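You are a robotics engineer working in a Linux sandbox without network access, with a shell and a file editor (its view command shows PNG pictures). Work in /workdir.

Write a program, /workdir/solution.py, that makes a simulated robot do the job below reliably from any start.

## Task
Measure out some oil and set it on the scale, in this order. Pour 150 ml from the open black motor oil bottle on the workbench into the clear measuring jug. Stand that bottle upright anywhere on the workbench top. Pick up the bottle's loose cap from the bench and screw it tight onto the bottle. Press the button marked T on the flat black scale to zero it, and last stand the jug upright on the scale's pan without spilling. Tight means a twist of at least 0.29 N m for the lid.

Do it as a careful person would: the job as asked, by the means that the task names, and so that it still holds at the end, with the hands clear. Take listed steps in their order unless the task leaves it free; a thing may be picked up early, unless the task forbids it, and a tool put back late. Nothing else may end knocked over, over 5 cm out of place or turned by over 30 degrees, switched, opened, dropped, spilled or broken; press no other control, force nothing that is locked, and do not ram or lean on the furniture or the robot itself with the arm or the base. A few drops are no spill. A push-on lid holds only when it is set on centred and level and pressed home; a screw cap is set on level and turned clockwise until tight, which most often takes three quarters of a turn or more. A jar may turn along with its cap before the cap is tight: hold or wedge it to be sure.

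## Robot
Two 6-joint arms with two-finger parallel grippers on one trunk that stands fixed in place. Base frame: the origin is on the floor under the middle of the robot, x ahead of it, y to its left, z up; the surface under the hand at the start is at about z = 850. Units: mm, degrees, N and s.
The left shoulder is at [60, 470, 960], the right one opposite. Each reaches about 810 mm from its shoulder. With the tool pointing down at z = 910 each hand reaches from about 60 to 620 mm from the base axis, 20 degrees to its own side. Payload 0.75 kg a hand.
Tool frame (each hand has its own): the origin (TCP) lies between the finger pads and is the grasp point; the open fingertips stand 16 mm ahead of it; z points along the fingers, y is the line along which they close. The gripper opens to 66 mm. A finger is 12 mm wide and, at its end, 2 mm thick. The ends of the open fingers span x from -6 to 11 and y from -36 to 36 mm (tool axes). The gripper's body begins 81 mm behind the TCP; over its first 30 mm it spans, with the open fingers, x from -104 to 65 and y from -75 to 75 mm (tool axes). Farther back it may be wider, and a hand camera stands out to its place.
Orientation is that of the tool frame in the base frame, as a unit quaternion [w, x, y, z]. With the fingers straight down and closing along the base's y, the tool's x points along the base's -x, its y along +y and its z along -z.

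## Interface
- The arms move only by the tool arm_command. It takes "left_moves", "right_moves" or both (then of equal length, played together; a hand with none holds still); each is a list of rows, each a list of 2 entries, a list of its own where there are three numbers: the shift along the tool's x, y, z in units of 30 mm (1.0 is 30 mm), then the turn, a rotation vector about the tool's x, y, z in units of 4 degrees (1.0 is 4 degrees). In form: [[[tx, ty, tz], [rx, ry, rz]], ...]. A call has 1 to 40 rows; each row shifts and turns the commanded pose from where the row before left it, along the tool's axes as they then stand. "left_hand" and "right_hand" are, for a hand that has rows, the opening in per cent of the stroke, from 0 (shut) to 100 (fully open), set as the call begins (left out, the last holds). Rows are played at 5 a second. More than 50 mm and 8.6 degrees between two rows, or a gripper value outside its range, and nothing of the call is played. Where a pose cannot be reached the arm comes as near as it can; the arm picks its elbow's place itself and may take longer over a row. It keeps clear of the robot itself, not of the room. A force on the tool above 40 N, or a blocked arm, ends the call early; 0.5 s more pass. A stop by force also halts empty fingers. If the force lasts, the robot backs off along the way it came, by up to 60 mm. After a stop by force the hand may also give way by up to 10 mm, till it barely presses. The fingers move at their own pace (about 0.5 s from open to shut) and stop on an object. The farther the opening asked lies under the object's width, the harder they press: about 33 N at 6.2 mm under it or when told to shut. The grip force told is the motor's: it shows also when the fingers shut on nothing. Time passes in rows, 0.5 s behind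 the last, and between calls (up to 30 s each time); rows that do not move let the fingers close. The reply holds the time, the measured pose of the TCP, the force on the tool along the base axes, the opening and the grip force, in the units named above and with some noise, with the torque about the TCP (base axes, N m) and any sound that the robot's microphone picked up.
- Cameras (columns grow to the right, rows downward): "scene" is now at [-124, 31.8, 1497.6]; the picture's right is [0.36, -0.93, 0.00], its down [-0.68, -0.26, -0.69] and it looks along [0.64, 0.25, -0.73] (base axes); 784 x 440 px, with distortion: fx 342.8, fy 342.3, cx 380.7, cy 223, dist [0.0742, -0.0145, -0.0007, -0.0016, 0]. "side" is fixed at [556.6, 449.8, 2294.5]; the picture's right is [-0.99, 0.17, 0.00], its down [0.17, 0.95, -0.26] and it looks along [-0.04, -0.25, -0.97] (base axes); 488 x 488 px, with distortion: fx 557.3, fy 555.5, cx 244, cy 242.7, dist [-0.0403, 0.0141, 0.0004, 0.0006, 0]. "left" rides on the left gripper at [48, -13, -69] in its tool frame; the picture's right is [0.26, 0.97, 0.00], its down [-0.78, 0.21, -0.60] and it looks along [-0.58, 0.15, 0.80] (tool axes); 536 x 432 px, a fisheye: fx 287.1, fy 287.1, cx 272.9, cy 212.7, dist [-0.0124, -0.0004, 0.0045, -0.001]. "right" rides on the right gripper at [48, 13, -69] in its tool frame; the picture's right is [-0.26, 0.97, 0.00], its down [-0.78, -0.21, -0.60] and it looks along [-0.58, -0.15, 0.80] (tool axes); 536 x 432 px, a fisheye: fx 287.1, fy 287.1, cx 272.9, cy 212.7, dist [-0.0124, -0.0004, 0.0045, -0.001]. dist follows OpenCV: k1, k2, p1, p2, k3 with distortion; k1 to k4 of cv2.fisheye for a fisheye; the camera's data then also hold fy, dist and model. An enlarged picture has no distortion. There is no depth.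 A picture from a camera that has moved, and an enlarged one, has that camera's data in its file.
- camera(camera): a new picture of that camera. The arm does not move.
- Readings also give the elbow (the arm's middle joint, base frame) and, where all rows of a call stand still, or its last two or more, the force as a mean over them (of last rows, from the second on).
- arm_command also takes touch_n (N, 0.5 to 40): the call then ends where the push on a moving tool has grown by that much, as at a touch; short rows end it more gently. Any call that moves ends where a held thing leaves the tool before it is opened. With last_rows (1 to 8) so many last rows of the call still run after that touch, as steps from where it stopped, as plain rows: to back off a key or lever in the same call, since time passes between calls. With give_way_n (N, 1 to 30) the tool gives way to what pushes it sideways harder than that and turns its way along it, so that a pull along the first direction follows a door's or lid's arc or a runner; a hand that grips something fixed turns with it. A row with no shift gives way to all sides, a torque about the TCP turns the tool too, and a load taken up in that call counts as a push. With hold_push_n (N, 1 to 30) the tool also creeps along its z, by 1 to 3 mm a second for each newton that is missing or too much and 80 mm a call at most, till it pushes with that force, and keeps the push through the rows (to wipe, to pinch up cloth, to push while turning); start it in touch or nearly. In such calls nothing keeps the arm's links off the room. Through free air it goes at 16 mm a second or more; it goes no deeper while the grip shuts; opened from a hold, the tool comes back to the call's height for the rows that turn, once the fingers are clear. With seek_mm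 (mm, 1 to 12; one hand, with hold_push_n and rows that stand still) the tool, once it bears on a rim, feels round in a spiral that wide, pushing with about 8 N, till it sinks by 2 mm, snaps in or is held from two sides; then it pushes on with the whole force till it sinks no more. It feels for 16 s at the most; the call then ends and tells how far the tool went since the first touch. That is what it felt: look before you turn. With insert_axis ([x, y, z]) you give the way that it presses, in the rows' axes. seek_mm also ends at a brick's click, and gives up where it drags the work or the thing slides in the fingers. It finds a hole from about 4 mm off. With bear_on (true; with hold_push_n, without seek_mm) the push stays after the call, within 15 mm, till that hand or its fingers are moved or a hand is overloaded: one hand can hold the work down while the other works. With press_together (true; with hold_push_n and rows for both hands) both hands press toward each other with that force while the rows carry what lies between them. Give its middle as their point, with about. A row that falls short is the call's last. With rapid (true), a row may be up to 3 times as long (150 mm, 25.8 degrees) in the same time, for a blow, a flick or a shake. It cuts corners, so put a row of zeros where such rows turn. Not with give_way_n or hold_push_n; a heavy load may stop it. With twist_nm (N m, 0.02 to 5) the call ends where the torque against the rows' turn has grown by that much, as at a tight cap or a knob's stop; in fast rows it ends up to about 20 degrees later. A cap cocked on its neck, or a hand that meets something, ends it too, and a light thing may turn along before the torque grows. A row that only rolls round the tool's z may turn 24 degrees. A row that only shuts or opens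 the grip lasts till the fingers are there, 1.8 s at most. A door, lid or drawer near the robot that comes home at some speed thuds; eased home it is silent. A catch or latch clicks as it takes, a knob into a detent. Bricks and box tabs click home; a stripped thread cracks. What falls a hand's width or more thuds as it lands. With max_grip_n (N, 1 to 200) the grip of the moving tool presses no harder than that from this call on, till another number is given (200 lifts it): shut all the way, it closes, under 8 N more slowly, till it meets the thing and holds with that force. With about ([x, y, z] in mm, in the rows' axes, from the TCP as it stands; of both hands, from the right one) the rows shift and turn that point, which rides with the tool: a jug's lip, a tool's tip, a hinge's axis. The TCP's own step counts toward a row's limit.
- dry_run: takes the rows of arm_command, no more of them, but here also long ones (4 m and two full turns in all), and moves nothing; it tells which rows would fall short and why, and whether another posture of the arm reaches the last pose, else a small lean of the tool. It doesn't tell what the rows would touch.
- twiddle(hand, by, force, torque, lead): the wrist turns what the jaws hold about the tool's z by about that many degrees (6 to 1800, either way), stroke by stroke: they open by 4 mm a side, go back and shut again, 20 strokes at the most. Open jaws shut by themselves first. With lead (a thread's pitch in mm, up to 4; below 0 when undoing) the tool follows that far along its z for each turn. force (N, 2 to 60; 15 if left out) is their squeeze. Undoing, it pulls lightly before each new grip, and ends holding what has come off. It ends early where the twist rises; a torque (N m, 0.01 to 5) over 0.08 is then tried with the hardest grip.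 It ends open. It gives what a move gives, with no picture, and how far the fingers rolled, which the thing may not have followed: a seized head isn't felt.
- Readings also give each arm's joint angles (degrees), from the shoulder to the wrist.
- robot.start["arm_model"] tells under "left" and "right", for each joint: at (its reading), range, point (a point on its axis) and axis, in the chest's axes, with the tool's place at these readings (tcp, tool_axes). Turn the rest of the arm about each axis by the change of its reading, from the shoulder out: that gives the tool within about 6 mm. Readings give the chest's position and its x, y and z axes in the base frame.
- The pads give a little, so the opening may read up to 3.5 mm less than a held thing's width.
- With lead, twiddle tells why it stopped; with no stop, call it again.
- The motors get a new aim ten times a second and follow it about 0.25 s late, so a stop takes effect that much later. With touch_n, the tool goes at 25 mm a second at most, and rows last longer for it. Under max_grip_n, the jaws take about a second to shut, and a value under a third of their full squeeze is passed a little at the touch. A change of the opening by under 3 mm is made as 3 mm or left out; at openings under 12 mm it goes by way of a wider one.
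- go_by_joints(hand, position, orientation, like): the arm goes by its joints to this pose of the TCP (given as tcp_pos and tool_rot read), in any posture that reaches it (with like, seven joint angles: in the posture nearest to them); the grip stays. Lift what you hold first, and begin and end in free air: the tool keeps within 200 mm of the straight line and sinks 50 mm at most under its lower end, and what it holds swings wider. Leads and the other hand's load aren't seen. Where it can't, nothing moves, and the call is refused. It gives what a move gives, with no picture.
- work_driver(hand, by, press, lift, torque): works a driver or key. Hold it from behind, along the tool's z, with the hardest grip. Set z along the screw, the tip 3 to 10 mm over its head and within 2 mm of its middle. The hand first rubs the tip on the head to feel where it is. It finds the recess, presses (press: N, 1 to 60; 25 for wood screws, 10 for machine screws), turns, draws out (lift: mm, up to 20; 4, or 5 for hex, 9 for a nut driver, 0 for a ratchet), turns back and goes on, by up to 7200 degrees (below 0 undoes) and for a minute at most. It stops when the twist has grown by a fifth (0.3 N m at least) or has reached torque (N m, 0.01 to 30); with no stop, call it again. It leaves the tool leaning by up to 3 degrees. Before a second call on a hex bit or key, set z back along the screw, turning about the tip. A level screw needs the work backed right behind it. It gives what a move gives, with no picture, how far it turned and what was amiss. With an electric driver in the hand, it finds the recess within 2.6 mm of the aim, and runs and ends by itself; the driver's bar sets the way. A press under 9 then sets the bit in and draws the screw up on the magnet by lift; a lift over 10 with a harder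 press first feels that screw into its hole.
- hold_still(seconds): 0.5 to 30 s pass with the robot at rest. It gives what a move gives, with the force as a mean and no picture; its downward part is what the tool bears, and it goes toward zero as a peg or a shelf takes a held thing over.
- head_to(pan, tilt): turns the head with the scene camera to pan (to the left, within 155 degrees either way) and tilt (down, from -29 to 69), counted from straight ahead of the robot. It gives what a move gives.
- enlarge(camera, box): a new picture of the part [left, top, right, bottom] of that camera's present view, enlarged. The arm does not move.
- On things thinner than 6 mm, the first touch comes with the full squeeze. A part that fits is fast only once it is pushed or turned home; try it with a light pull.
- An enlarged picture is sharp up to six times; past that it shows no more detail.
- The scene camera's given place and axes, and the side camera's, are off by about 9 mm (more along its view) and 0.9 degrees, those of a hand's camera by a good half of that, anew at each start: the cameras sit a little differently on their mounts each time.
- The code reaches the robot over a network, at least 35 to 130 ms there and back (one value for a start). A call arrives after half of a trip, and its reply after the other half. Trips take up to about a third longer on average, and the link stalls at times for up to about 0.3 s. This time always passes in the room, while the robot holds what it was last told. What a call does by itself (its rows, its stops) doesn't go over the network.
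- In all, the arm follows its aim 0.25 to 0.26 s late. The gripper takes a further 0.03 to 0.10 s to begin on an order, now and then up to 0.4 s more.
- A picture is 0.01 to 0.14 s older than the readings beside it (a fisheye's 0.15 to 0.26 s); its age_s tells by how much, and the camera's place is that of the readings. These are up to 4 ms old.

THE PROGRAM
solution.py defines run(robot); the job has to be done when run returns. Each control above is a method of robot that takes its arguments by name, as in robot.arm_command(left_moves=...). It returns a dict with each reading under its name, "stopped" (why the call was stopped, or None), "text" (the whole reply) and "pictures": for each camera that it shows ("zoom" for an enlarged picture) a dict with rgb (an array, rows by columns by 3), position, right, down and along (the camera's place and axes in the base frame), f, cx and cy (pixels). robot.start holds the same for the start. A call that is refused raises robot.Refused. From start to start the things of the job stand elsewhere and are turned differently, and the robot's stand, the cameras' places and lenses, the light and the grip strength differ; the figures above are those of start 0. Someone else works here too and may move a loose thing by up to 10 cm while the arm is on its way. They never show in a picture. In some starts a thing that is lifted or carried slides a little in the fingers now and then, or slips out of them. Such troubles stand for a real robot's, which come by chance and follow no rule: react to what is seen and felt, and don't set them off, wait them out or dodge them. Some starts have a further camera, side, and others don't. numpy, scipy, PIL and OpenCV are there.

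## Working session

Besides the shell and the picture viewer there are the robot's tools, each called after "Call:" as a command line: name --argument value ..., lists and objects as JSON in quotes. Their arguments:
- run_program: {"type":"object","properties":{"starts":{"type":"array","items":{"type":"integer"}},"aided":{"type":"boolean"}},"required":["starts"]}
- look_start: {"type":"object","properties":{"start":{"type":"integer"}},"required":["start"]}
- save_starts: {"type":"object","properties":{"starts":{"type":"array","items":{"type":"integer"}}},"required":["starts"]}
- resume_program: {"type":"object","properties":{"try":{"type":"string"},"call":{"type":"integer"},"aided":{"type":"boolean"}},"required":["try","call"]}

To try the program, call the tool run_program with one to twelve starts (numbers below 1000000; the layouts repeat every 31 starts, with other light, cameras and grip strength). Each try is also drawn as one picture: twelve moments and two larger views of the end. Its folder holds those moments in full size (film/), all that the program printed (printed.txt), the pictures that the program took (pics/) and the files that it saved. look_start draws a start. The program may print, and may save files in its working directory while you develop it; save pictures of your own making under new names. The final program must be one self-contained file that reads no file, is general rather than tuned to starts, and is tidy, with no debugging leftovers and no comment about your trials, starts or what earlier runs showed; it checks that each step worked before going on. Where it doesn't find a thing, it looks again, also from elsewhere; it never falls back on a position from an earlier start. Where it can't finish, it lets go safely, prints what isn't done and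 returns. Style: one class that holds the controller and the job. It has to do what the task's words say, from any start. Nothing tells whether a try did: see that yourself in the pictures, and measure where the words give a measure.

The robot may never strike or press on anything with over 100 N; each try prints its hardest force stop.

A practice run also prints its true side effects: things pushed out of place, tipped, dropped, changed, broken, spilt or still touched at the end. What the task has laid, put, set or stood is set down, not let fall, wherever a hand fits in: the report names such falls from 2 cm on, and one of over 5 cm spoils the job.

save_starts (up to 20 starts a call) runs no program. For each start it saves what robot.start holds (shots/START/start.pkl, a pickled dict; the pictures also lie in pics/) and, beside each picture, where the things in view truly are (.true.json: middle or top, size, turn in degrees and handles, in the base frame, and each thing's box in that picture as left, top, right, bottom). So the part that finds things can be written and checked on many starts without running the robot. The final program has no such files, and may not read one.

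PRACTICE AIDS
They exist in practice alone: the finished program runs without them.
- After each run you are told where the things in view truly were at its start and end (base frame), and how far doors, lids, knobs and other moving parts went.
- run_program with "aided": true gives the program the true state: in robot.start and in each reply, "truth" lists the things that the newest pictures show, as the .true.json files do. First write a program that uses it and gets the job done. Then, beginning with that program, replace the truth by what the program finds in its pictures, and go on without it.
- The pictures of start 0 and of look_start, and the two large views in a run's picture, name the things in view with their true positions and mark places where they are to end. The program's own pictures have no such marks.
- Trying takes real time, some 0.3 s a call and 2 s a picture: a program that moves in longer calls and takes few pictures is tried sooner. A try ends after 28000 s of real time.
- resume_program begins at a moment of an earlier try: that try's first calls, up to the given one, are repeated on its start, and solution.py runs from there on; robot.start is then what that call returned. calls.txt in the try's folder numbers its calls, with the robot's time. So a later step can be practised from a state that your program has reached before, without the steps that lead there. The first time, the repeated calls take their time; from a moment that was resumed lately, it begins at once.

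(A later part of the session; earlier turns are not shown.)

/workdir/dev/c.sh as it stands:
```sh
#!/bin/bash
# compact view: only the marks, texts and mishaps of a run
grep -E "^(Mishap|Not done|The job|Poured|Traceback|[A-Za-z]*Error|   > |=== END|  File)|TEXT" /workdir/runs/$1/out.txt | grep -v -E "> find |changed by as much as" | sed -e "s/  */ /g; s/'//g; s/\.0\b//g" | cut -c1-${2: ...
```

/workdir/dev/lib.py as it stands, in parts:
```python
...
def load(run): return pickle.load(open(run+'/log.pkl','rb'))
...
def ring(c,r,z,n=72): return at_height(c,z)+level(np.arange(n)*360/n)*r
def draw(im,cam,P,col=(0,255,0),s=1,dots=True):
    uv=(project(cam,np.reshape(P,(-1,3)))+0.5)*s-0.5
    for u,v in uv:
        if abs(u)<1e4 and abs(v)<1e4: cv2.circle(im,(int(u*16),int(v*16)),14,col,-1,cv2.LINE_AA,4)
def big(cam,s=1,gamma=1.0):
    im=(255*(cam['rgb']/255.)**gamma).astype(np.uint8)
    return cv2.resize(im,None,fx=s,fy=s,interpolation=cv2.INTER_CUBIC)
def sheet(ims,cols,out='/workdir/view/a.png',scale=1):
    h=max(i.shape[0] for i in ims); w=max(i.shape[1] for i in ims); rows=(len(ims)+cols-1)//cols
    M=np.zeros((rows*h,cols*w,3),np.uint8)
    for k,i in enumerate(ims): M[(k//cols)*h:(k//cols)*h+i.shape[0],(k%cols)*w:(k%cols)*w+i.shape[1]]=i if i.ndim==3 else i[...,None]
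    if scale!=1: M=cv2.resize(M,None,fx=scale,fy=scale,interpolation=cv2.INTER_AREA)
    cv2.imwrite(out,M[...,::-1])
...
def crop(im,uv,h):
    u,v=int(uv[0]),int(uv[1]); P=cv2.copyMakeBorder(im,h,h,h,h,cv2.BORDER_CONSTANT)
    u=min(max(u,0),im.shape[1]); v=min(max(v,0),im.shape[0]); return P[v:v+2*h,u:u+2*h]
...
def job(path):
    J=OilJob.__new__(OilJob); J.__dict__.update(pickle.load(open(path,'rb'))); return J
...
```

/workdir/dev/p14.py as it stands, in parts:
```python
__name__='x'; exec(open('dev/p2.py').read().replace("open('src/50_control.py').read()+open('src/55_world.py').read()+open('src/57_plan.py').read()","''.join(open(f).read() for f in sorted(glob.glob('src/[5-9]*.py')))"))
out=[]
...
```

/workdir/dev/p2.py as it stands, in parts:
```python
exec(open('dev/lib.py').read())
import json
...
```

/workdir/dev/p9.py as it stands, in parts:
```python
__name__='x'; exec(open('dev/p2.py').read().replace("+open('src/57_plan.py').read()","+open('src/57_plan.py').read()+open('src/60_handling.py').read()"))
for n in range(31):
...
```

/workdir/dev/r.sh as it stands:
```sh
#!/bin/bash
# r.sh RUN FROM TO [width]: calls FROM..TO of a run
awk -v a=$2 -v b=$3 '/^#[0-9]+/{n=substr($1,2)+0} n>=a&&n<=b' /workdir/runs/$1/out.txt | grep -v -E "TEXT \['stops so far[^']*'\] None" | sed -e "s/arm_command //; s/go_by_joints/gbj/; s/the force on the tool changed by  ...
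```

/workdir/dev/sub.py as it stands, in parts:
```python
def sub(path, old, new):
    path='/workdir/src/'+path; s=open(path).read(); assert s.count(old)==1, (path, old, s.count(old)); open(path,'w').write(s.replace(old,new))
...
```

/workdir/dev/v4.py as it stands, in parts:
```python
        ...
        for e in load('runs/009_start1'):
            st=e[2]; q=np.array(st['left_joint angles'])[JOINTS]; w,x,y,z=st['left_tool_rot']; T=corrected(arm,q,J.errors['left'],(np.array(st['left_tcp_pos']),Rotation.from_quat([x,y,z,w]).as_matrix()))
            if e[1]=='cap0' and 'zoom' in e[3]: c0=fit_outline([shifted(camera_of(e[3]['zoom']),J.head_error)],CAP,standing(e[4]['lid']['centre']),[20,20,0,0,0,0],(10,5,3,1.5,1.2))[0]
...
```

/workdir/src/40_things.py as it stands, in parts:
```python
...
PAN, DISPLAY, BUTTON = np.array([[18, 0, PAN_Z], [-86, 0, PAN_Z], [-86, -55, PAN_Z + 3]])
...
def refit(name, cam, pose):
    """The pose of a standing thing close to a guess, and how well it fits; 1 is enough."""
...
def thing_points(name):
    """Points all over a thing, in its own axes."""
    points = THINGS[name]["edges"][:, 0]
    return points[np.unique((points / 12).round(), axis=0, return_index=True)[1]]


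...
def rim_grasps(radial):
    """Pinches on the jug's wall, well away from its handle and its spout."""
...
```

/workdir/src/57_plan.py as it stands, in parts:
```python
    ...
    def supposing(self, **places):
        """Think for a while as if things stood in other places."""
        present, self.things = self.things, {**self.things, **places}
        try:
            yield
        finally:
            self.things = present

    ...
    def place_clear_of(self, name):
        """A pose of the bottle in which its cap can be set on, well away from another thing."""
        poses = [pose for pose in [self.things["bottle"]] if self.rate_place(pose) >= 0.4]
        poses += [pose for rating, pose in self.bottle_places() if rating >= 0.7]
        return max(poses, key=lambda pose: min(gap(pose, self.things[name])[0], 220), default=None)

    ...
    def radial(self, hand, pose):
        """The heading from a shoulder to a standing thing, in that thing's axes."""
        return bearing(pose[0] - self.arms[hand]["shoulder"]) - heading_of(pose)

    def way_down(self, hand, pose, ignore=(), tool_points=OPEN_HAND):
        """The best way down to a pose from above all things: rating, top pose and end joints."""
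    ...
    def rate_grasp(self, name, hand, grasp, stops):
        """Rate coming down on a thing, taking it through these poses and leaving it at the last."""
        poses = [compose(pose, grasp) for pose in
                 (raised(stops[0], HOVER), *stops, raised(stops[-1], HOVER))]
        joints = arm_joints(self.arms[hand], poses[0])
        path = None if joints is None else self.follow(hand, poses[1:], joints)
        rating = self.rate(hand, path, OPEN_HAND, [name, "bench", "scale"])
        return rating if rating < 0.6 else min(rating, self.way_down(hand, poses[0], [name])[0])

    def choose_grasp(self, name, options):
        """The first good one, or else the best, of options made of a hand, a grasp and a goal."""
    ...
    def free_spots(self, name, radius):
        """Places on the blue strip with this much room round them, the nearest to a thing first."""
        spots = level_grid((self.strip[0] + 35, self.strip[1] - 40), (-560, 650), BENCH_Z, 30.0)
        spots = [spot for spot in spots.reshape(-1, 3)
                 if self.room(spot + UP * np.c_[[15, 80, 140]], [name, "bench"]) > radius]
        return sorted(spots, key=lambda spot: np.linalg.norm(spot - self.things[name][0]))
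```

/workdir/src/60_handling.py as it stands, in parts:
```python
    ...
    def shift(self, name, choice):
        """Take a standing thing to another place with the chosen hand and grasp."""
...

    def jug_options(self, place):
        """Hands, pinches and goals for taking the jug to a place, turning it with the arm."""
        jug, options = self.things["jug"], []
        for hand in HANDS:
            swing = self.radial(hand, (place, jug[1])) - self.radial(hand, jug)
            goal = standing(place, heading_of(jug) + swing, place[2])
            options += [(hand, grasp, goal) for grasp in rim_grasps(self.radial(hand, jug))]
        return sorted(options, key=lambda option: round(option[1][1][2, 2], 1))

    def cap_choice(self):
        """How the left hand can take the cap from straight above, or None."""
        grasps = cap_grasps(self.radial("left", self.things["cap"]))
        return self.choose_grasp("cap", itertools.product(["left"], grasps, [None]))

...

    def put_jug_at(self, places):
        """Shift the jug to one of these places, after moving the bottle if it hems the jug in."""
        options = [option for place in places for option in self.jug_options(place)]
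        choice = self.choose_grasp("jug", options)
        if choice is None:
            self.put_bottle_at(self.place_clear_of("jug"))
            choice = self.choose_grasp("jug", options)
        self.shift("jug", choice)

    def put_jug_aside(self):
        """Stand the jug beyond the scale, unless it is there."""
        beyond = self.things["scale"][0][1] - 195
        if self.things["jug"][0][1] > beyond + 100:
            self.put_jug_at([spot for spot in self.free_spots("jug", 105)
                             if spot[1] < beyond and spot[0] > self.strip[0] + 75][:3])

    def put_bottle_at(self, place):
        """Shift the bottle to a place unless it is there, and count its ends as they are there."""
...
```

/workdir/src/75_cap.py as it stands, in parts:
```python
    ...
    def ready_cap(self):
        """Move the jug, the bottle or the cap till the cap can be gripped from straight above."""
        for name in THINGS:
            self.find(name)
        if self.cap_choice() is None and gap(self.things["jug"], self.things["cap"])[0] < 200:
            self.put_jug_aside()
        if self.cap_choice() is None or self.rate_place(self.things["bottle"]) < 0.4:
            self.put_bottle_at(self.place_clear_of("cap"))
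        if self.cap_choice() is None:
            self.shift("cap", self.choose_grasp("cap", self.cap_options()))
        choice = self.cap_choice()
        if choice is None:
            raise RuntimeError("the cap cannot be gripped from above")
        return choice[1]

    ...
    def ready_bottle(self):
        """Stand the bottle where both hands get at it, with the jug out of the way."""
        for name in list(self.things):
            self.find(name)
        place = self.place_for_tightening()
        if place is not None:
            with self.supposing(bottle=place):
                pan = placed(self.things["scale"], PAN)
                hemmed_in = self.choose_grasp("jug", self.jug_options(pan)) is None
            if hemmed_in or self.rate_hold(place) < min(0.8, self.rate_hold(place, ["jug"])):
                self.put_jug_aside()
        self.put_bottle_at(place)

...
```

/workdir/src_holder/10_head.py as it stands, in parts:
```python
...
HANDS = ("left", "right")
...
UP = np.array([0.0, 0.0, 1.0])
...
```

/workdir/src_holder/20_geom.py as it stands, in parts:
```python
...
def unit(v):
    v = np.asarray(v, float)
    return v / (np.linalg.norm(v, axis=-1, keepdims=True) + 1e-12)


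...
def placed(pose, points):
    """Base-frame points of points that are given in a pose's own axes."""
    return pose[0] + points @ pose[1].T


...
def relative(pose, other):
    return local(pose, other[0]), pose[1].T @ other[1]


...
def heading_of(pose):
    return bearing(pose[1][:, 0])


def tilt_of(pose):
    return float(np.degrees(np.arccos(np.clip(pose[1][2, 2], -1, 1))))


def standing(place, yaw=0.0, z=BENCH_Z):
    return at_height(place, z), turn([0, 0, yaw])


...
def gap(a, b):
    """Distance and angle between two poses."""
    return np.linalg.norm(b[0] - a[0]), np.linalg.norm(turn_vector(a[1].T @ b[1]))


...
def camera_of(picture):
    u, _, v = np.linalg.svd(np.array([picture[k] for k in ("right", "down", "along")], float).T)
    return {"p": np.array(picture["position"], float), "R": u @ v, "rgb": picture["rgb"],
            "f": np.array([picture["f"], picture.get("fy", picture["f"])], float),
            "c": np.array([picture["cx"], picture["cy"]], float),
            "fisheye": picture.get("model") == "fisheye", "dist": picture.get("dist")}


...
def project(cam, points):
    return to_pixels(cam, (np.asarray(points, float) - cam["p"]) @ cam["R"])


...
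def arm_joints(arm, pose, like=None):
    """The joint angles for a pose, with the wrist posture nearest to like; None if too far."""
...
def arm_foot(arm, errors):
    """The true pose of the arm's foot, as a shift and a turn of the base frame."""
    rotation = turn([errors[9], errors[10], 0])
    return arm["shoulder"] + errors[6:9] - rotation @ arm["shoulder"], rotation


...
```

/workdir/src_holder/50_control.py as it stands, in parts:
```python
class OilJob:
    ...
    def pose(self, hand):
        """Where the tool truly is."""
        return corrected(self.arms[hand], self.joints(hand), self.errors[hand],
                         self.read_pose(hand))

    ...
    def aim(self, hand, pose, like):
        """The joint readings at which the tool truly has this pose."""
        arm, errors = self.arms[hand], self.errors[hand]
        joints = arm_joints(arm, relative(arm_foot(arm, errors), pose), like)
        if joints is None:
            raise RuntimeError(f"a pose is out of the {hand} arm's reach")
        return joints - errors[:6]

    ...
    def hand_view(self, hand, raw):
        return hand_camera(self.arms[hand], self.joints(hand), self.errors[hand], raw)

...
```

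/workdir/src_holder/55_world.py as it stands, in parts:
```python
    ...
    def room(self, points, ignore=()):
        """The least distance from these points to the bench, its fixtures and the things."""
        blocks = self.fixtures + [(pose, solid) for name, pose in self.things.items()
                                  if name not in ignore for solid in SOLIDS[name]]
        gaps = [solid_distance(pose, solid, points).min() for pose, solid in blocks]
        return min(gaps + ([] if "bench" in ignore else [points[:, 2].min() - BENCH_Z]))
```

```bash
cd /workdir && cat > /tmp/ed6.py <<'EOF'
exec(open('/workdir/dev/sub.py').read())
sub('50_control.py','''        """The joint readings at which the tool truly has this pose."""
        arm, errors = self.arms[hand], self.errors[hand]
        joints = arm_joints(arm, relative(arm_foot(arm, errors), pose), like)
''','''        """The joint readings at which the tool truly has this pose, or nearly so at full stretch."""
        arm, errors = self.arms[hand], self.errors[hand]
        place, axes = relative(arm_foot(arm, errors), pose)
        reach = place - axes[:, 2] * arm["tool"] - arm["shoulder"]
        beyond = np.clip(np.linalg.norm(reach) + 8 - arm["upper"] - arm["fore"], 0, 25)
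        joints = arm_joints(arm, (place - beyond * unit(reach), axes), like)
''')
sub('57_plan.py','''        return rating if rating < 0.6 else min(rating, self.way_down(hand, poses[0], [name])[0])
''','''        if rating < 0.6:
            return rating
        return min(rating, (path[:, 2].min() - 15) / 25, self.way_down(hand, poses[0], [name])[0])
''')
between('60_handling.py','    def jug_options','    def cap_choice','''    def jug_choice(self, places):
        """A hand, a pinch and a goal for taking the jug to one of these places, or None."""
        jug, options = self.things["jug"], []
        for place, more, hand in itertools.product(places, (0, 40, -40), HANDS):
            swing = self.radial(hand, (place, jug[1])) - self.radial(hand, jug)
            goal = standing(place, heading_of(jug) + swing + more, place[2])
            if self.room(placed(goal, thing_points("jug")), ["jug", "bench", "scale"]) > 15:
                options += [(hand, grasp, goal) for grasp in rim_grasps(self.radial(hand, jug))]
        return self.choose_grasp("jug", sorted(options, key=lambda entry: -round(tilt_of(entry[1]))))

''')
between('60_handling.py','    def put_jug_at','    def put_jug_aside','''    def put_jug_at(self, places):
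        """Shift the jug to one of these places; if need be free it and bring it nearer first."""
        choice = self.jug_choice(places)
        if choice is None:
            self.put_bottle_at(self.place_clear_of("jug"))
            choice = self.jug_choice(places)
        if choice is None:
            between = self.things["scale"][0] + [-20, 170, 0]
            spots = sorted(self.free_spots("jug", 76), key=lambda spot: np.linalg.norm(spot - between))
            self.shift("jug", self.jug_choice(spots[:3]))
            choice = self.jug_choice(places)
        self.shift("jug", choice)

''')
sub('75_cap.py','''                pan = placed(self.things["scale"], PAN)
                hemmed_in = self.choose_grasp("jug", self.jug_options(pan)) is None
''','''                hemmed_in = self.jug_choice([placed(self.things["scale"], PAN)]) is None
''')
sub('75_cap.py','''        if self.cap_choice() is None and gap(self.things["jug"], self.things["cap"])[0] < 200:
            self.put_jug_aside()
''','''        with self.supposing(bottle=self.place_clear_of("cap") or self.things["bottle"]):
            blocked = self.cap_choice() is None
        if blocked and gap(self.things["jug"], self.things["cap"])[0] < 200:
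            self.put_jug_aside()
''')
EOF
python3 /tmp/ed6.py;  dev/b.sh dev/e18.py; export OMP_NUM_THREADS=1; (timeout 570 python3 dev/p14.py $(seq 0 12) > /tmp/a.txt 2>&1 &  timeout 570 python3 dev/p14.py $(seq 13 30) > /tmp/b.txt 2>&1; wait); cat /tmp/a.txt /tmp/b.txt | sed 's/bottle/b/g; s/ | / /g; s/up//g'
```

```text
built
0 b:l0 [464 354] 18 r25 POUR CAP 1.4 jug:r50 [ 382 -310] 42 r22 b:l0 [343 133] 18 r34 h65 hold 1.4 1.3 1.5 jug:r4 [418 -90] 36 r16 27
1 b:l0 [420 254] 18 r12 POUR CAP 1.4 jug:r50 [ 332 -250] 42 r22 b:l0 [315 143] 18 r29 h67 hold 1.4 1.3 1.4 jug:r4 [368 -40] 36 r16 21
2 b:l0 [464 354] 18 r34 POUR CAP 1.4 jug:r35 [ 382 -310] 42 r22 b:l0 [343 133] 18 r34 h65 hold 1.4 1.3 1.5 jug:r4 [418 -90] 36 r16 22
3 b:l0 [431 320] 18 r1 POUR CAP 1.5 jug:r62 [ 392 -250] 42 r22 b:l0 [315 143] 18 r19 h67 hold 1.4 1.3 1.4 jug:r4 [368 -40] 36 r16 31
4 b:l15 [343 107] 42 r20 POUR b:l15 [457 421] 42 r20 jug:l4 [382  80] 18 r36 jug:r35 [ 442 -310] 42 r22 CAP 1.5 b:l0 [343 133] 18 r41 h65 hold 1.4 1.3 1.5 jug:r4 [418 -90] 36 r16 44
5 b:l0 [464 354] 18 r1 POUR CAP 1.4 jug:r62 [ 442 -310] 42 r14 b:l0 [327 102] 18 r34 h95 hold 1.7 3.8 1.4 jug:r4 [418 -90] 36 r16 26
6 b:l0 [464 354] 18 r34 POUR jug:r50 [ 382 -310] 42 r22 CAP 1.4 b:l0 [343 133] 18 r34 h65 hold 1.4 1.3 1.5 jug:r4 [418 -90] 36 r16 30
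7 b:l0 [464 354] 18 r21 POUR CAP 1.4 jug:r50 [ 412 -310] 42 r22 b:l0 [343 133] 18 r34 h65 hold 1.4 1.3 1.5 jug:r4 [418 -90] 36 r16 29
8 b:l0 [457 333] 18 r41 POUR CAP 1.4 b:l0 [350 209] 18 r41 h37 hold 0.9 1.6 1.5 jug:r35 [ 418 -140] 36 r16 9
9 b:l0 [464 354] 18 r34 POUR CAP 1.4 jug:r50 [ 382 -310] 42 r22 b:l0 [343 133] 18 r34 h65 hold 1.4 1.3 1.5 jug:r4 [418 -90] 36 r16 28
10 b:l0 [464 354] 18 r27 POUR CAP 1.4 jug:r35 [ 412 -310] 42 r22 b:l0 [343 133] 18 r34 h65 hold 1.4 1.3 1.5 jug:r4 [418 -90] 36 r16 28
11 b:l0 [464 354] 18 r34 POUR CAP 1.4 jug:r35 [ 382 -310] 42 r22 b:l0 [343 133] 18 r34 h65 hold 1.4 1.3 1.5 jug:r4 [418 -90] 36 r16 29
12 b:l0 [464 354] 18 r34 POUR CAP 1.4 jug:r50 [ 382 -310] 42 r22 b:l0 [343 133] 18 r34 h65 hold 1.4 1.3 1.5 jug:r4 [418 -90] 36 r16 31
13 b:l0 [423 301] 18 r26 POUR b:l0 [428 626] 18 r21 CAP 1.5 jug:r62 [ 362 -250] 42 r22 b:l0 [315 143] 18 r22 h67 hold 1.4 1.3 1.4 jug:r4 [368 -40] 36 r16 30
14 b:l0 [464 354] 18 r34 POUR CAP 1.4 jug:r50 [ 412 -310] 42 r22 b:l0 [343 133] 18 r34 h65 hold 1.4 1.3 1.5 jug:r4 [418 -90] 36 r16 31
15 b:l0 [464 354] 18 r34 POUR jug:r62 [ 382 -310] 42 r22 CAP 1.4 b:l0 [343 133] 18 r34 h65 hold 1.4 1.3 1.5 jug:r4 [418 -90] 36 r16 29
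16 b:l0 [420 254] 18 r29 POUR CAP 1.4 jug:r50 [ 332 -250] 42 r22 b:l0 [315 143] 18 r29 h67 hold 1.4 1.3 1.4 jug:r4 [368 -40] 36 r16 19
17 b:l0 [448 263] 18 r46 POUR CAP 1.5 b:l0 [398 165] 18 r89 h32 hold 1.4 2.4 1.4 jug:r4 [ 468 -240] 36 r16 6
18 b:l0 [457 333] 18 r26 POUR CAP 1.4 jug:r35 [ 382 -340] 42 r22 b:l0 [343 133] 18 r41 h65 hold 1.4 1.3 1.5 jug:r4 [ 418 -140] 36 r16 19
19 b:l0 [459 284] 18 r46 POUR CAP 1.5 b:l15 [448 208] 18 r56 h45 hold 1.1 1.3 1.2 jug:r4 [ 518 -290] 36 r16 7
20 b:l0 [459 284] 18 r56 POUR CAP 1.5 b:l15 [448 208] 18 r56 h45 hold 1.1 1.3 1.2 jug:r4 [ 518 -290] 36 r16 8
21 b:l0 [420 254] 18 r33 POUR CAP 1.4 jug:r50 [ 332 -250] 42 r22 b:l0 [315 143] 18 r33 h67 hold 1.4 1.3 1.4 jug:r4 [368 -40] 36 r16 21
22 b:l0 [464 354] 18 r18 POUR CAP 1.4 jug:r35 [ 382 -310] 42 r22 b:l0 [343 133] 18 r34 h65 hold 1.4 1.3 1.5 jug:r4 [418 -90] 36 r16 31
23 b:l0 [468 305] 18 r76 POUR CAP 1.5 b:l15 [448 208] 18 r76 h45 hold 1.0 1.3 1.2 jug:r20 [ 518 -190] 36 r16 5
24 b:l0 [457 333] 18 r34 POUR CAP 1.4 jug:r35 [ 382 -340] 42 r22 b:l0 [343 133] 18 r41 h65 hold 1.4 1.3 1.5 jug:r4 [ 418 -140] 36 r16 16
25 b:l0 [423 301] 18 r9 POUR jug:r62 [ 332 -250] 42 r22 b:l0 [428 626] 18 r21 CAP 1.5 b:l0 [315 143] 18 r22 h67 hold 1.4 1.3 1.4 jug:r4 [368 -40] 36 r16 22
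26 b:l0 [457 333] 18 r41 POUR CAP 1.4 b:l0 [343 133] 18 r41 h65 hold 1.4 1.3 1.5 jug:r50 [ 418 -140] 36 r16 9
27 b:l0 [464 354] 18 r32 POUR jug:r50 [ 382 -310] 42 r22 CAP 1.4 b:l0 [343 133] 18 r34 h65 hold 1.4 1.3 1.5 jug:r4 [418 -90] 36 r16 28
28 b:l0 [459 284] 18 r50 POUR jug:r20 [ 482 -490] 42 r22 CAP 1.5 b:l0 [428 202] 18 r56 h76 hold 1.3 1.3 1.4 jug:r4 [ 518 -290] 36 r16 10
29 b:l0 [464 354] 18 r34 POUR jug:r62 [ 382 -310] 42 r22 CAP 1.4 b:l0 [343 133] 18 r34 h65 hold 1.4 1.3 1.5 jug:r4 [418 -90] 36 r16 31
30 b:l0 [468 305] 18 r65 POUR CAP 1.5 b:l15 [448 208] 18 r99 h45 hold 1.1 1.3 1.2 jug:r20 [ 518 -190] 36 r16 5
```

Call:
resume_program --try "020_start106" --call 169 --aided true

```text
start 106: the program ran to its end; ended at 335 s after 85 calls; force stops 0; side effects: none; picture: runs/028_start106/film.png
truly, at the start (base frame, mm): motor oil bottle middle [437.0, 499.0, 961.0], turned 116.0 degrees; measuring jug middle [366.0, 196.0, 922.0], turned 5.0 degrees; parts scale tare button middle [264.0, -95.0, 869.0], slid to -0.0 (shut 0.0, open 2.0); parts scale pan top [368.0, -40.0, 868.0], turned -90.0 degrees; lid middle [300.0, 320.0, 861.0], turned -90.0 degrees; spare purple pack release button middle [553.0, -652.0, 892.0], slid to -0.0 (shut 0.0, open 3.0); battery terminal clamp middle [582.0, -408.0, 859.0], turned -98.0 degrees; terminal clamp bolt middle [581.0, -388.0, 861.0], turned to -0.0 degrees (shut 0.0, open 720.0); red box flap middle [577.0, -390.0, 851.0], turned -90.0 degrees; round cream release button middle [624.0, -386.0, 900.0], slid to -0.0 (shut 0.0, open 4.0); plastic tag middle [531.0, -269.0, 851.0], turned -90.0 degrees; spare purple pack middle [600.0, -645.0, 875.0], turned -82.0 degrees
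truly, at the end (base frame, mm): motor oil bottle middle [424.0, 632.0, 961.0], turned -147.0 degrees; measuring jug middle [366.0, 196.0, 922.0], turned 5.0 degrees; workbench top top [730.0, -170.0, 850.0], turned -90.0 degrees; parts scale tare button middle [264.0, -95.0, 869.0], slid to -0.0 (shut 0.0, open 2.0); parts scale pan top [368.0, -40.0, 868.0], turned -90.0 degrees; vice jaw middle [220.0, 710.0, 920.0], slid to 0.0 (shut 0.0, open 80.0); vice screw bar middle [145.0, 710.0, 896.0], turned to 0.0 degrees (shut 0.0, open 200.0); spare purple pack release button middle [553.0, -652.0, 892.0], slid to -0.0 (shut 0.0, open 3.0); spare cover bolt middle [530.0, 590.0, 863.0], turned -90.0 degrees
truly, parts that move: parts scale tare button slides from 0 (shut) to 2 (open) mm: -0 at the start, -0 to -0 on the way, -0 at the end; spare purple pack release button slides from 0 (shut) to 3 (open) mm: -0 at the start, -0 to -0 on the way, -0 at the end; terminal clamp bolt turns from 0 (shut) to 720 (open) degrees: -0 at the start, -0 to -0 on the way, -0 at the end; round cream release button slides from 0 (shut) to 4 (open) mm: -0 at the start, -0 to -0 on the way, -0 at the end; vice jaw slides from 0 (shut) to 80 (open) mm: 0 at the start, 0 to 0 on the way, 0 at the end; vice screw bar turns from 0 (shut) to 200 (open) degrees: 0 at the start, 0 to 0 on the way, 0 at the end; purple battery pack release button slides from 0 (shut) to 3 (open) mm: -0 at the start, -0 to -0 on the way, -0 at the end; black card end turns from 0 (shut) to 150 (open) degrees: 0 at the start, 0 to 0 on the way, 0 at the end
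```

```bash
cd /workdir && dev/c.sh 028_start106
```

```text
 > cap_on_neck None
 > look_down_at bottle [420.8 299. 850. ] 144.2
 > check_held bottle at [418.6 297.6 861.7] tilt 0.3 tcp-in-thing [ -0.3 -1.1 217.1]
 > check_held bottle at [427.7 623. 865.6] tilt 0.6 tcp-in-thing [ -0.6 0. 218.7]
 > put_bottle_at (DONE, {mot: ([424, 632, 961], -147, 0), mea: ([366, 196, 922], 5, 0), lid: ([300, 320, 861], -90, 0)})
 > look_down_at cap [301.1 315.1 850. ] 0
 > look_down_at bottle [425.6 623.4 850. ] 32.5
Mishap: the cap did not go over the neck.
=== END tighten_cap False {mot: ([424, 632, 961], -147, 0), mea: ([366, 196, 922], 5, 0), par: ([350, -40, 859], -90, 0), lid: ([301, 317, 861], -87, 0)}
```

```bash
cd /workdir && dev/r.sh 028_start106 18 72 150 | sed 's/M=.*o=/o=/'
```

```text
#18 t=249.0 l n=2 p=[ 420.6 298.5 1068.8] q=[26.4 7.4 78.9 -3.8 93.8 -0.9] F=[2.1, -0.9, 7.0] o=65.9 g=0.0
#19 t=249.9 l n=1 p=[ 420.5 298.3 1064.9] q=[26.4 7.4 79.6 -3.7 93.2 -0.9] F=[0.3, -1.9, 5.3] o=65.9 g=0.1
#20 t=251.9 l n=6 {left_hand: 0.0} p=[ 420.9 298.5 1063. ] q=[26.3 7.7 79.6 -3.5 93.2 -0.9] F=[4.3, -1.7, 8.1] o=34.6 g=20.7
#21 t=253.7 l n=3 p=[ 420.8 298.5 1078.8] q=[26.2 8.3 75.8 -3.3 96.9 -1. ] F=[-14.8, 6.9, -13.2] o=32.7 g=21.2
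 > check_held bottle at [418.6 297.6 861.7] tilt 0.3 tcp-in-thing [ -0.3 -1.1 217.1]
#23 t=259.7 l n=25 p=[ 427.7 625.4 1084.3] q=[-22.7 8.4 74.6 -2.7 97.9 22. ] F=[-15.9, -7.2, -14.6] o=32.7 g=21.6
 > check_held bottle at [427.7 623. 865.6] tilt 0.6 tcp-in-thing [ -0.6 0. 218.7]
#25 t=261.1 l n=2 p=[ 430.8 627.1 1075.9] q=[-22.8 8.8 75.6 -2.8 96.4 22.2] F=[1.6, 0.8, 3.9] o=32.7 g=21.2
#26 t=262.8 l n=5 p=[ 427.9 627.4 1068.5] q=[-22.7 8.1 78.1 -3.2 94.5 22. ] F=[17.5, 6.8, 8.3] o=32.7 g=20.9
#27 t=264.0 l n=3 p=[ 427.9 627. 1068.5] q=[-22.6 8. 78.1 -3.2 94.5 22. ] F=[8.0, 4.6, 3.1] o=32.7 g=21.4
#28 t=265.6 l n=4 {left_hand: 100.0} p=[ 427.8 627.1 1068.6] q=[-22.5 8. 78.1 -3.5 94.4 22.1] F=[8.2, 4.3, 3.4] o=65.6 g=0.0
#29 t=267.0 l n=4 p=[ 427.1 626.8 1095.5] q=[-22.5 8. 72.9 -3.6 98.9 22. ] F=[-14.3, -5.1, -11.3] o=65.6 g=0.0
#30 t=268.4 l n=4 p=[ 427.1 626.2 1145.9] q=[-22.4 11.4 58.3 -3.6 110.7 22.1] F=[-15.8, -6.6, -13.6] o=65.6 g=0.0
#31 t=269.7 gbj l n=0 p=[ 280.6 622.4 1194.6] q=[-34.3 -11. 75.4 -3.5 117.1 -1.4] F=[10.9, 6.7, 9.6] o=65.6 g=0.1
 ~ refit bottle head fit=1.41 moved=3.1,0.6 at [427. 624.6]
 > find bottle [427. 624.6 850. ] -144.4
 > put_bottle_at (DONE, {mot: ([424.0, 632.0, 961.0], -147.0, 0), mea: ([366.0, 196.0, 922.0], 5.0, 0), lid: ([300.0, 320.0, 861.0], -90.0, 0)})
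#34 t=272.1 l n=1 {left_hand: 93.93939393939394} p=[ 278.9 622.7 1193.6] q=[-34.5 -11.1 75.6 -3.5 117.2 -1.6] F=[10.7, 6.4, 10.2] M=[0.17, -0.21, 0.02
#35 t=274.4 gbj l n=0 p=[ 305.4 313.5 1139.2] q=[ 33.6 -10.3 86. -3.6 106. 98.4] F=[10.5, -5.5, 10.4] o=61.8 g=0.1
#36 t=277.0 l n=10 p=[301.6 313.6 922.5] q=[ 34. -7.4 125.6 -3.7 61.7 99.2] F=[1.9, 0.2, 7.1] o=61.8 g=0.0
 ~ refit cap head fit=1.76 moved=0.1,0.0 at [301.6 314.2]
 ~ refit cap hand fit=1.56 moved=1.0,0.0 at [301.1 315.1]
 > look_down_at cap [301.1 315.1 850. ] 0.0
#40 t=279.4 l n=2 p=[300.1 315. 903.9] q=[ 33.9 -5.7 127.9 -3.8 57.9 98.9] F=[1.0, -2.1, 8.2] o=61.8 g=0.1
#41 t=280.7 l n=2 p=[300.3 315.4 890.2] q=[ 33.9 -4.1 129.1 -3.8 55.2 99. ] F=[1.2, -1.5, 7.4] o=61.8 g=0.1
#42 t=281.7 l n=2 p=[301.1 315.5 878.7] q=[ 33.4 -2.4 129.9 -3.1 53. 98.2] F=[2.3, -1.9, 7.0] o=61.8 g=0.1
#43 t=282.7 l n=2 p=[300.8 315.1 868.5] q=[ 33.7 -1.2 130.9 -3.6 50.5 98.5] F=[1.5, -0.7, 6.8] o=61.8 g=0.1
#44 t=284.7 l n=6 {left_hand: 0.0} p=[300.9 315. 867.4] q=[ 34. -1. 131. -3.9 50.2 99. ] F=[0.0, -0.1, 6.6] o=37.8 g=21.1
#45 t=286.1 l n=4 p=[300.9 314.3 892.6] q=[ 34. -4.3 128.9 -3.8 55.4 99. ] F=[-0.5, 1.6, -10.4] o=37.8 g=21.1
#46 t=290.0 l n=16 p=[ 300.1 315.1 1144.8] q=[ 34.1 -12.2 86.8 -3.9 105.5 98.7] F=[-10.0, 5.1, -11.3] o=37.8 g=21.5
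#47 t=291.9 gbj l n=0 p=[ 427.3 623.4 1139.9] q=[-22. 11.1 59.9 -3.6 109.9 158.1] F=[-16.6, -6.5, -13.8] o=37.8 g=21.4
#48 t=292.7 l n=1 p=[ 427. 624.6 1119.4] q=[-22.2 9.3 66.4 -3.7 104.7 158.5] F=[17.7, 7.1, 11.5] o=37.8 g=20.9
 ~ refit bottle head fit=1.41 moved=0.2,0.2 at [426.9 624.7]
 ~ refit bottle hand fit=0.91 moved=1.8,2.9 at [425.6 623.4]
 > look_down_at bottle [425.6 623.4 850. ] 32.5
#54 t=296.6 l n=3 p=[ 426.6 624.8 1102.6] q=[-22.2 8.5 70.9 -3.7 101.1 158.7] F=[16.9, 7.2, 9.9] o=37.8 g=20.8
#55 t=297.4 l n=1 p=[ 428.9 623.4 1101.9] q=[-21.9 8.5 71. -3.6 100.5 158.6] F=[6.4, 3.6, 6.6] o=37.8 g=21.1
#56 t=298.4 l n=2 p=[ 429.2 623.4 1095. ] q=[-21.9 8.5 72.4 -3.7 99.4 158.4] F=[16.7, 5.8, 9.5] o=37.8 g=20.6
#57 t=299.2 l n=1 p=[ 428.2 623.7 1093.9] q=[-22. 8.3 72.8 -3.7 99.2 158.4] F=[18.6, 5.9, 9.7] o=37.8 g=20.9
#58 t=300.0 l n=1 p=[ 428.2 625. 1096.2] q=[-22.2 8.3 72.4 -3.6 99.4 158.3] F=[-2.0, -1.4, -9.6] o=37.8 g=20.8
#59 t=300.8 l n=1 p=[ 428.4 625.1 1094.6] q=[-22.2 8.3 72.7 -3.6 99.1 158.3] F=[16.9, 8.0, 9.2] o=37.8 g=21.3
#60 t=301.6 l n=1 p=[ 427.3 624.7 1094.9] q=[-22.2 8.3 72.7 -3.6 99.5 158.6] F=[-2.4, -0.3, -9.4] o=37.8 g=21.2
#61 t=302.4 l n=1 p=[ 428.9 623.6 1095.7] q=[-21.9 8.2 72.5 -3.8 99.3 158.6] F=[-5.2, -2.0, -7.1] o=37.8 g=20.9
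#62 t=303.4 l n=2 p=[ 427.8 622.9 1091.9] q=[-21.9 7.7 74. -3.8 98.1 158.7] F=[16.3, 7.5, 12.1] o=37.8 g=21.3
#63 t=304.6 l n=3 p=[ 427.7 623.3 1091.4] q=[-22. 7.1 75. -3.6 96.9 158.6] F=[10.8, 2.9, 24.9] o=37.8 g=20.6
#64 t=306.1 l n=4 p=[ 427.1 623.9 1086.5] q=[-22.1 6.9 76.2 -3.5 96. 157.9] F=[4.4, 1.0, 26.5] o=38.9 g=21.1
Mishap: the cap did not go over the neck.
 ~ refit bottle head fit=1.38 moved=3.3,3.0 at [427.9 625.8]
 ~ refit jug head fit=1.55 moved=0.6,0.3 at [351. 189.3]
 ~ refit scale head fit=1.42 moved=0.0,0.0 at [350.7 -44.1]
#68 t=308.1 l n=4 p=[ 429. 625.3 1093.1] q=[-22.2 9.4 71.5 -3.5 100.7 158.1] F=[-15.5, -5.6, -11.3] o=37.8 g=21.3
#69 t=309.5 l n=4 p=[ 427. 624.1 1143.1] q=[-22.2 10.1 60.6 -3.6 108.6 158.1] F=[-16.3, -5.9, -13.0] o=37.8 g=21.2
#70 t=311.6 gbj l n=0 p=[ 305.3 310.5 1138.3] q=[ 34.1 -9.7 85.6 -3.7 106.4 99.6] F=[11.1, -7.8, 9.5] o=37.8 g=21.3
#71 t=314.4 l n=11 p=[300. 311.8 889.2] q=[ 34.4 -3.3 128.5 -3.7 55.7 98.7] F=[3.1, -1.0, 6.5] o=37.8 g=20.7
#72 t=315.6 l n=3 p=[300.3 311.9 874.8] q=[ 34.4 -1.5 129.8 -3.7 52.5 99.1] F=[0.8, -1.4, 6.8] o=37.8 g=21.3
```

```bash
cd /workdir && cat > dev/v20.py <<'EOF'
exec(open('dev/lib.py').read())
ims=[]
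for run in sys.argv[1:]:
    L=load('runs/'+run)
    for e in L:
        if 'left' in e[3] and e[2]['left_opening']>30 and e[2]['left_opening']<42 and e[2]['left_tcp_pos'][2]>1090:
            cam=camera_of(e[3]['left']); im=big(cam,1,0.55); cv2.putText(im,f'{run} {e[0]}',(5,15),0,0.5,(255,255,0)); ims.append(im); break
sheet(ims,3)
EOF
python3 dev/v20.py 028_start106 020_start100 020_start101 020_start103 020_start106 020_start110 020_start114; for r in runs/020*; do echo $r $(grep -c "did not go over" $r/out.txt) $(grep -c "> screw_cap" $r/out.txt); done
```

```text
runs/020_start100 0 0
runs/020_start101 0 1
runs/020_start103 0 1
runs/020_start106 0 1
runs/020_start110 0 0
runs/020_start114 0 1
```

View /workdir/view/a.png

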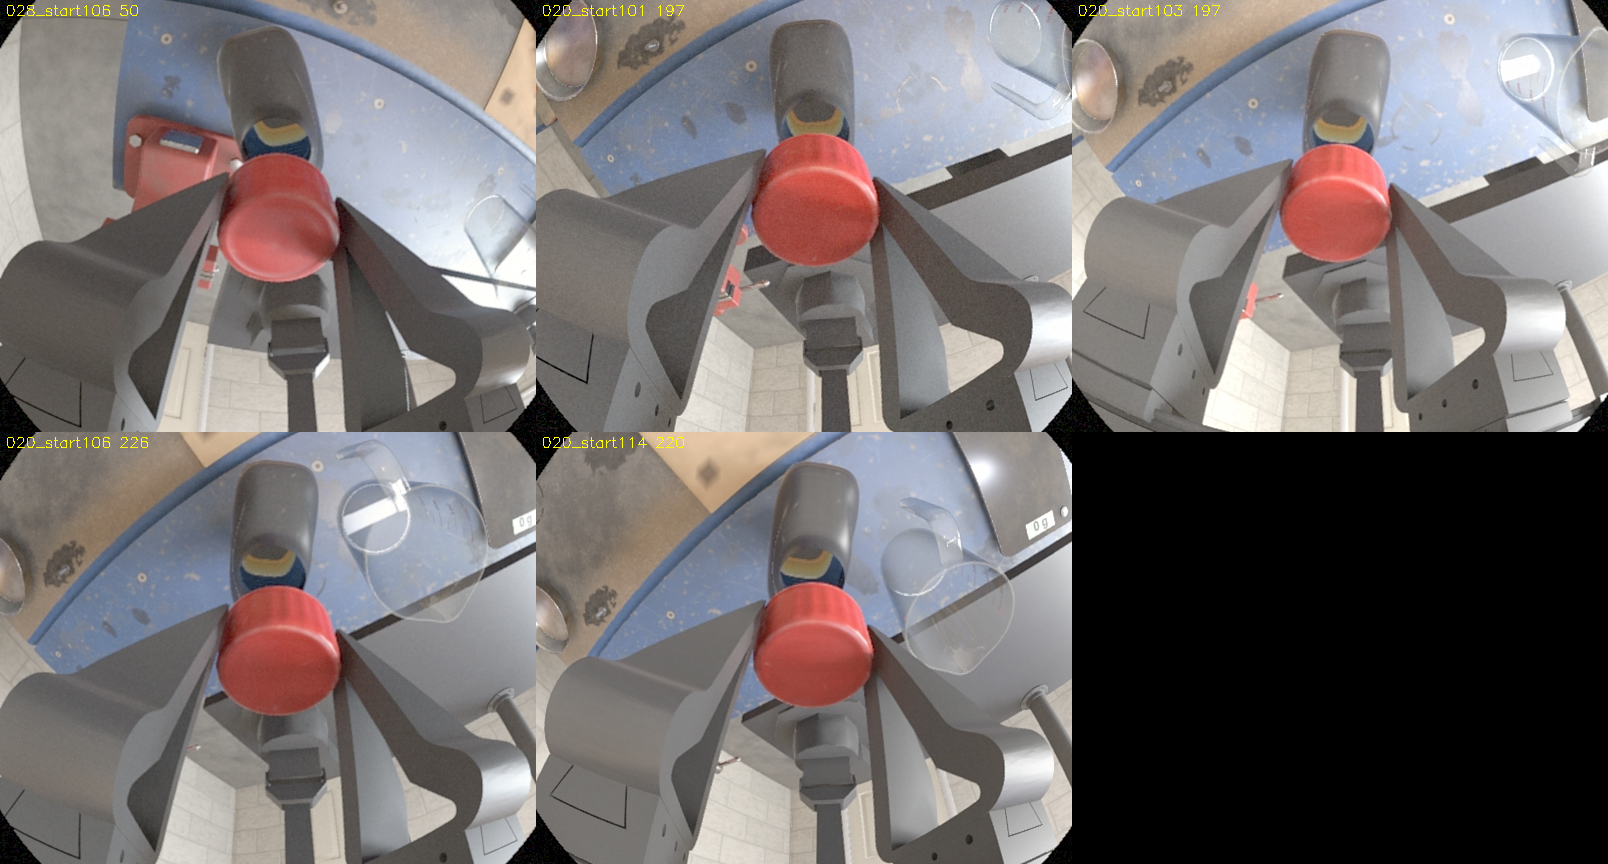

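```bash
cd /workdir && cat > dev/v21.py <<'EOF'
exec(open('dev/lib.py').read())
ims=[]
for run in sys.argv[1:]:
    L=load('runs/'+run); J=job(glob.glob(f'runs/{run}/*.pkl' )[0] if 0 else [f for f in glob.glob(f'runs/{run}/*.pkl') if 'log' not in f][0])
    for e in L:
        if 'left' in e[3] and e[2]['left_opening']>60 and 1105<e[2]['left_tcp_pos'][2]<1135 and e[1]!='prepare':
            J.state=e[2]; cam=J.hand_view('left',camera_of(e[3]['left'])); t=e[4]['motor oil bottle']
            pose,fit=refit('bottle',cam,standing(J.pose('left')[0],t['yaw']))
            s=5; im=big(cam,s,0.5); im0=im.copy()
            draw(im,cam,ring(pose[0],16.2,850+208,40),(0,255,0),s); draw(im,cam,ring(pose[0],16.6,850+223,40),(255,0,0),s)
            uv=project(cam,pose[0]+UP*215)*s; c=np.concatenate([crop(im0,uv,200),crop(im,uv,200)],0); cv2.putText(c,f'{run} {fit:.2f}',(5,15),0,0.5,(255,255,0)); ims.append(c); break
sheet(ims,4)
EOF
python3 dev/v21.py 028_start106 020_start101 020_start103 020_start114
```

```text
(no output)
```

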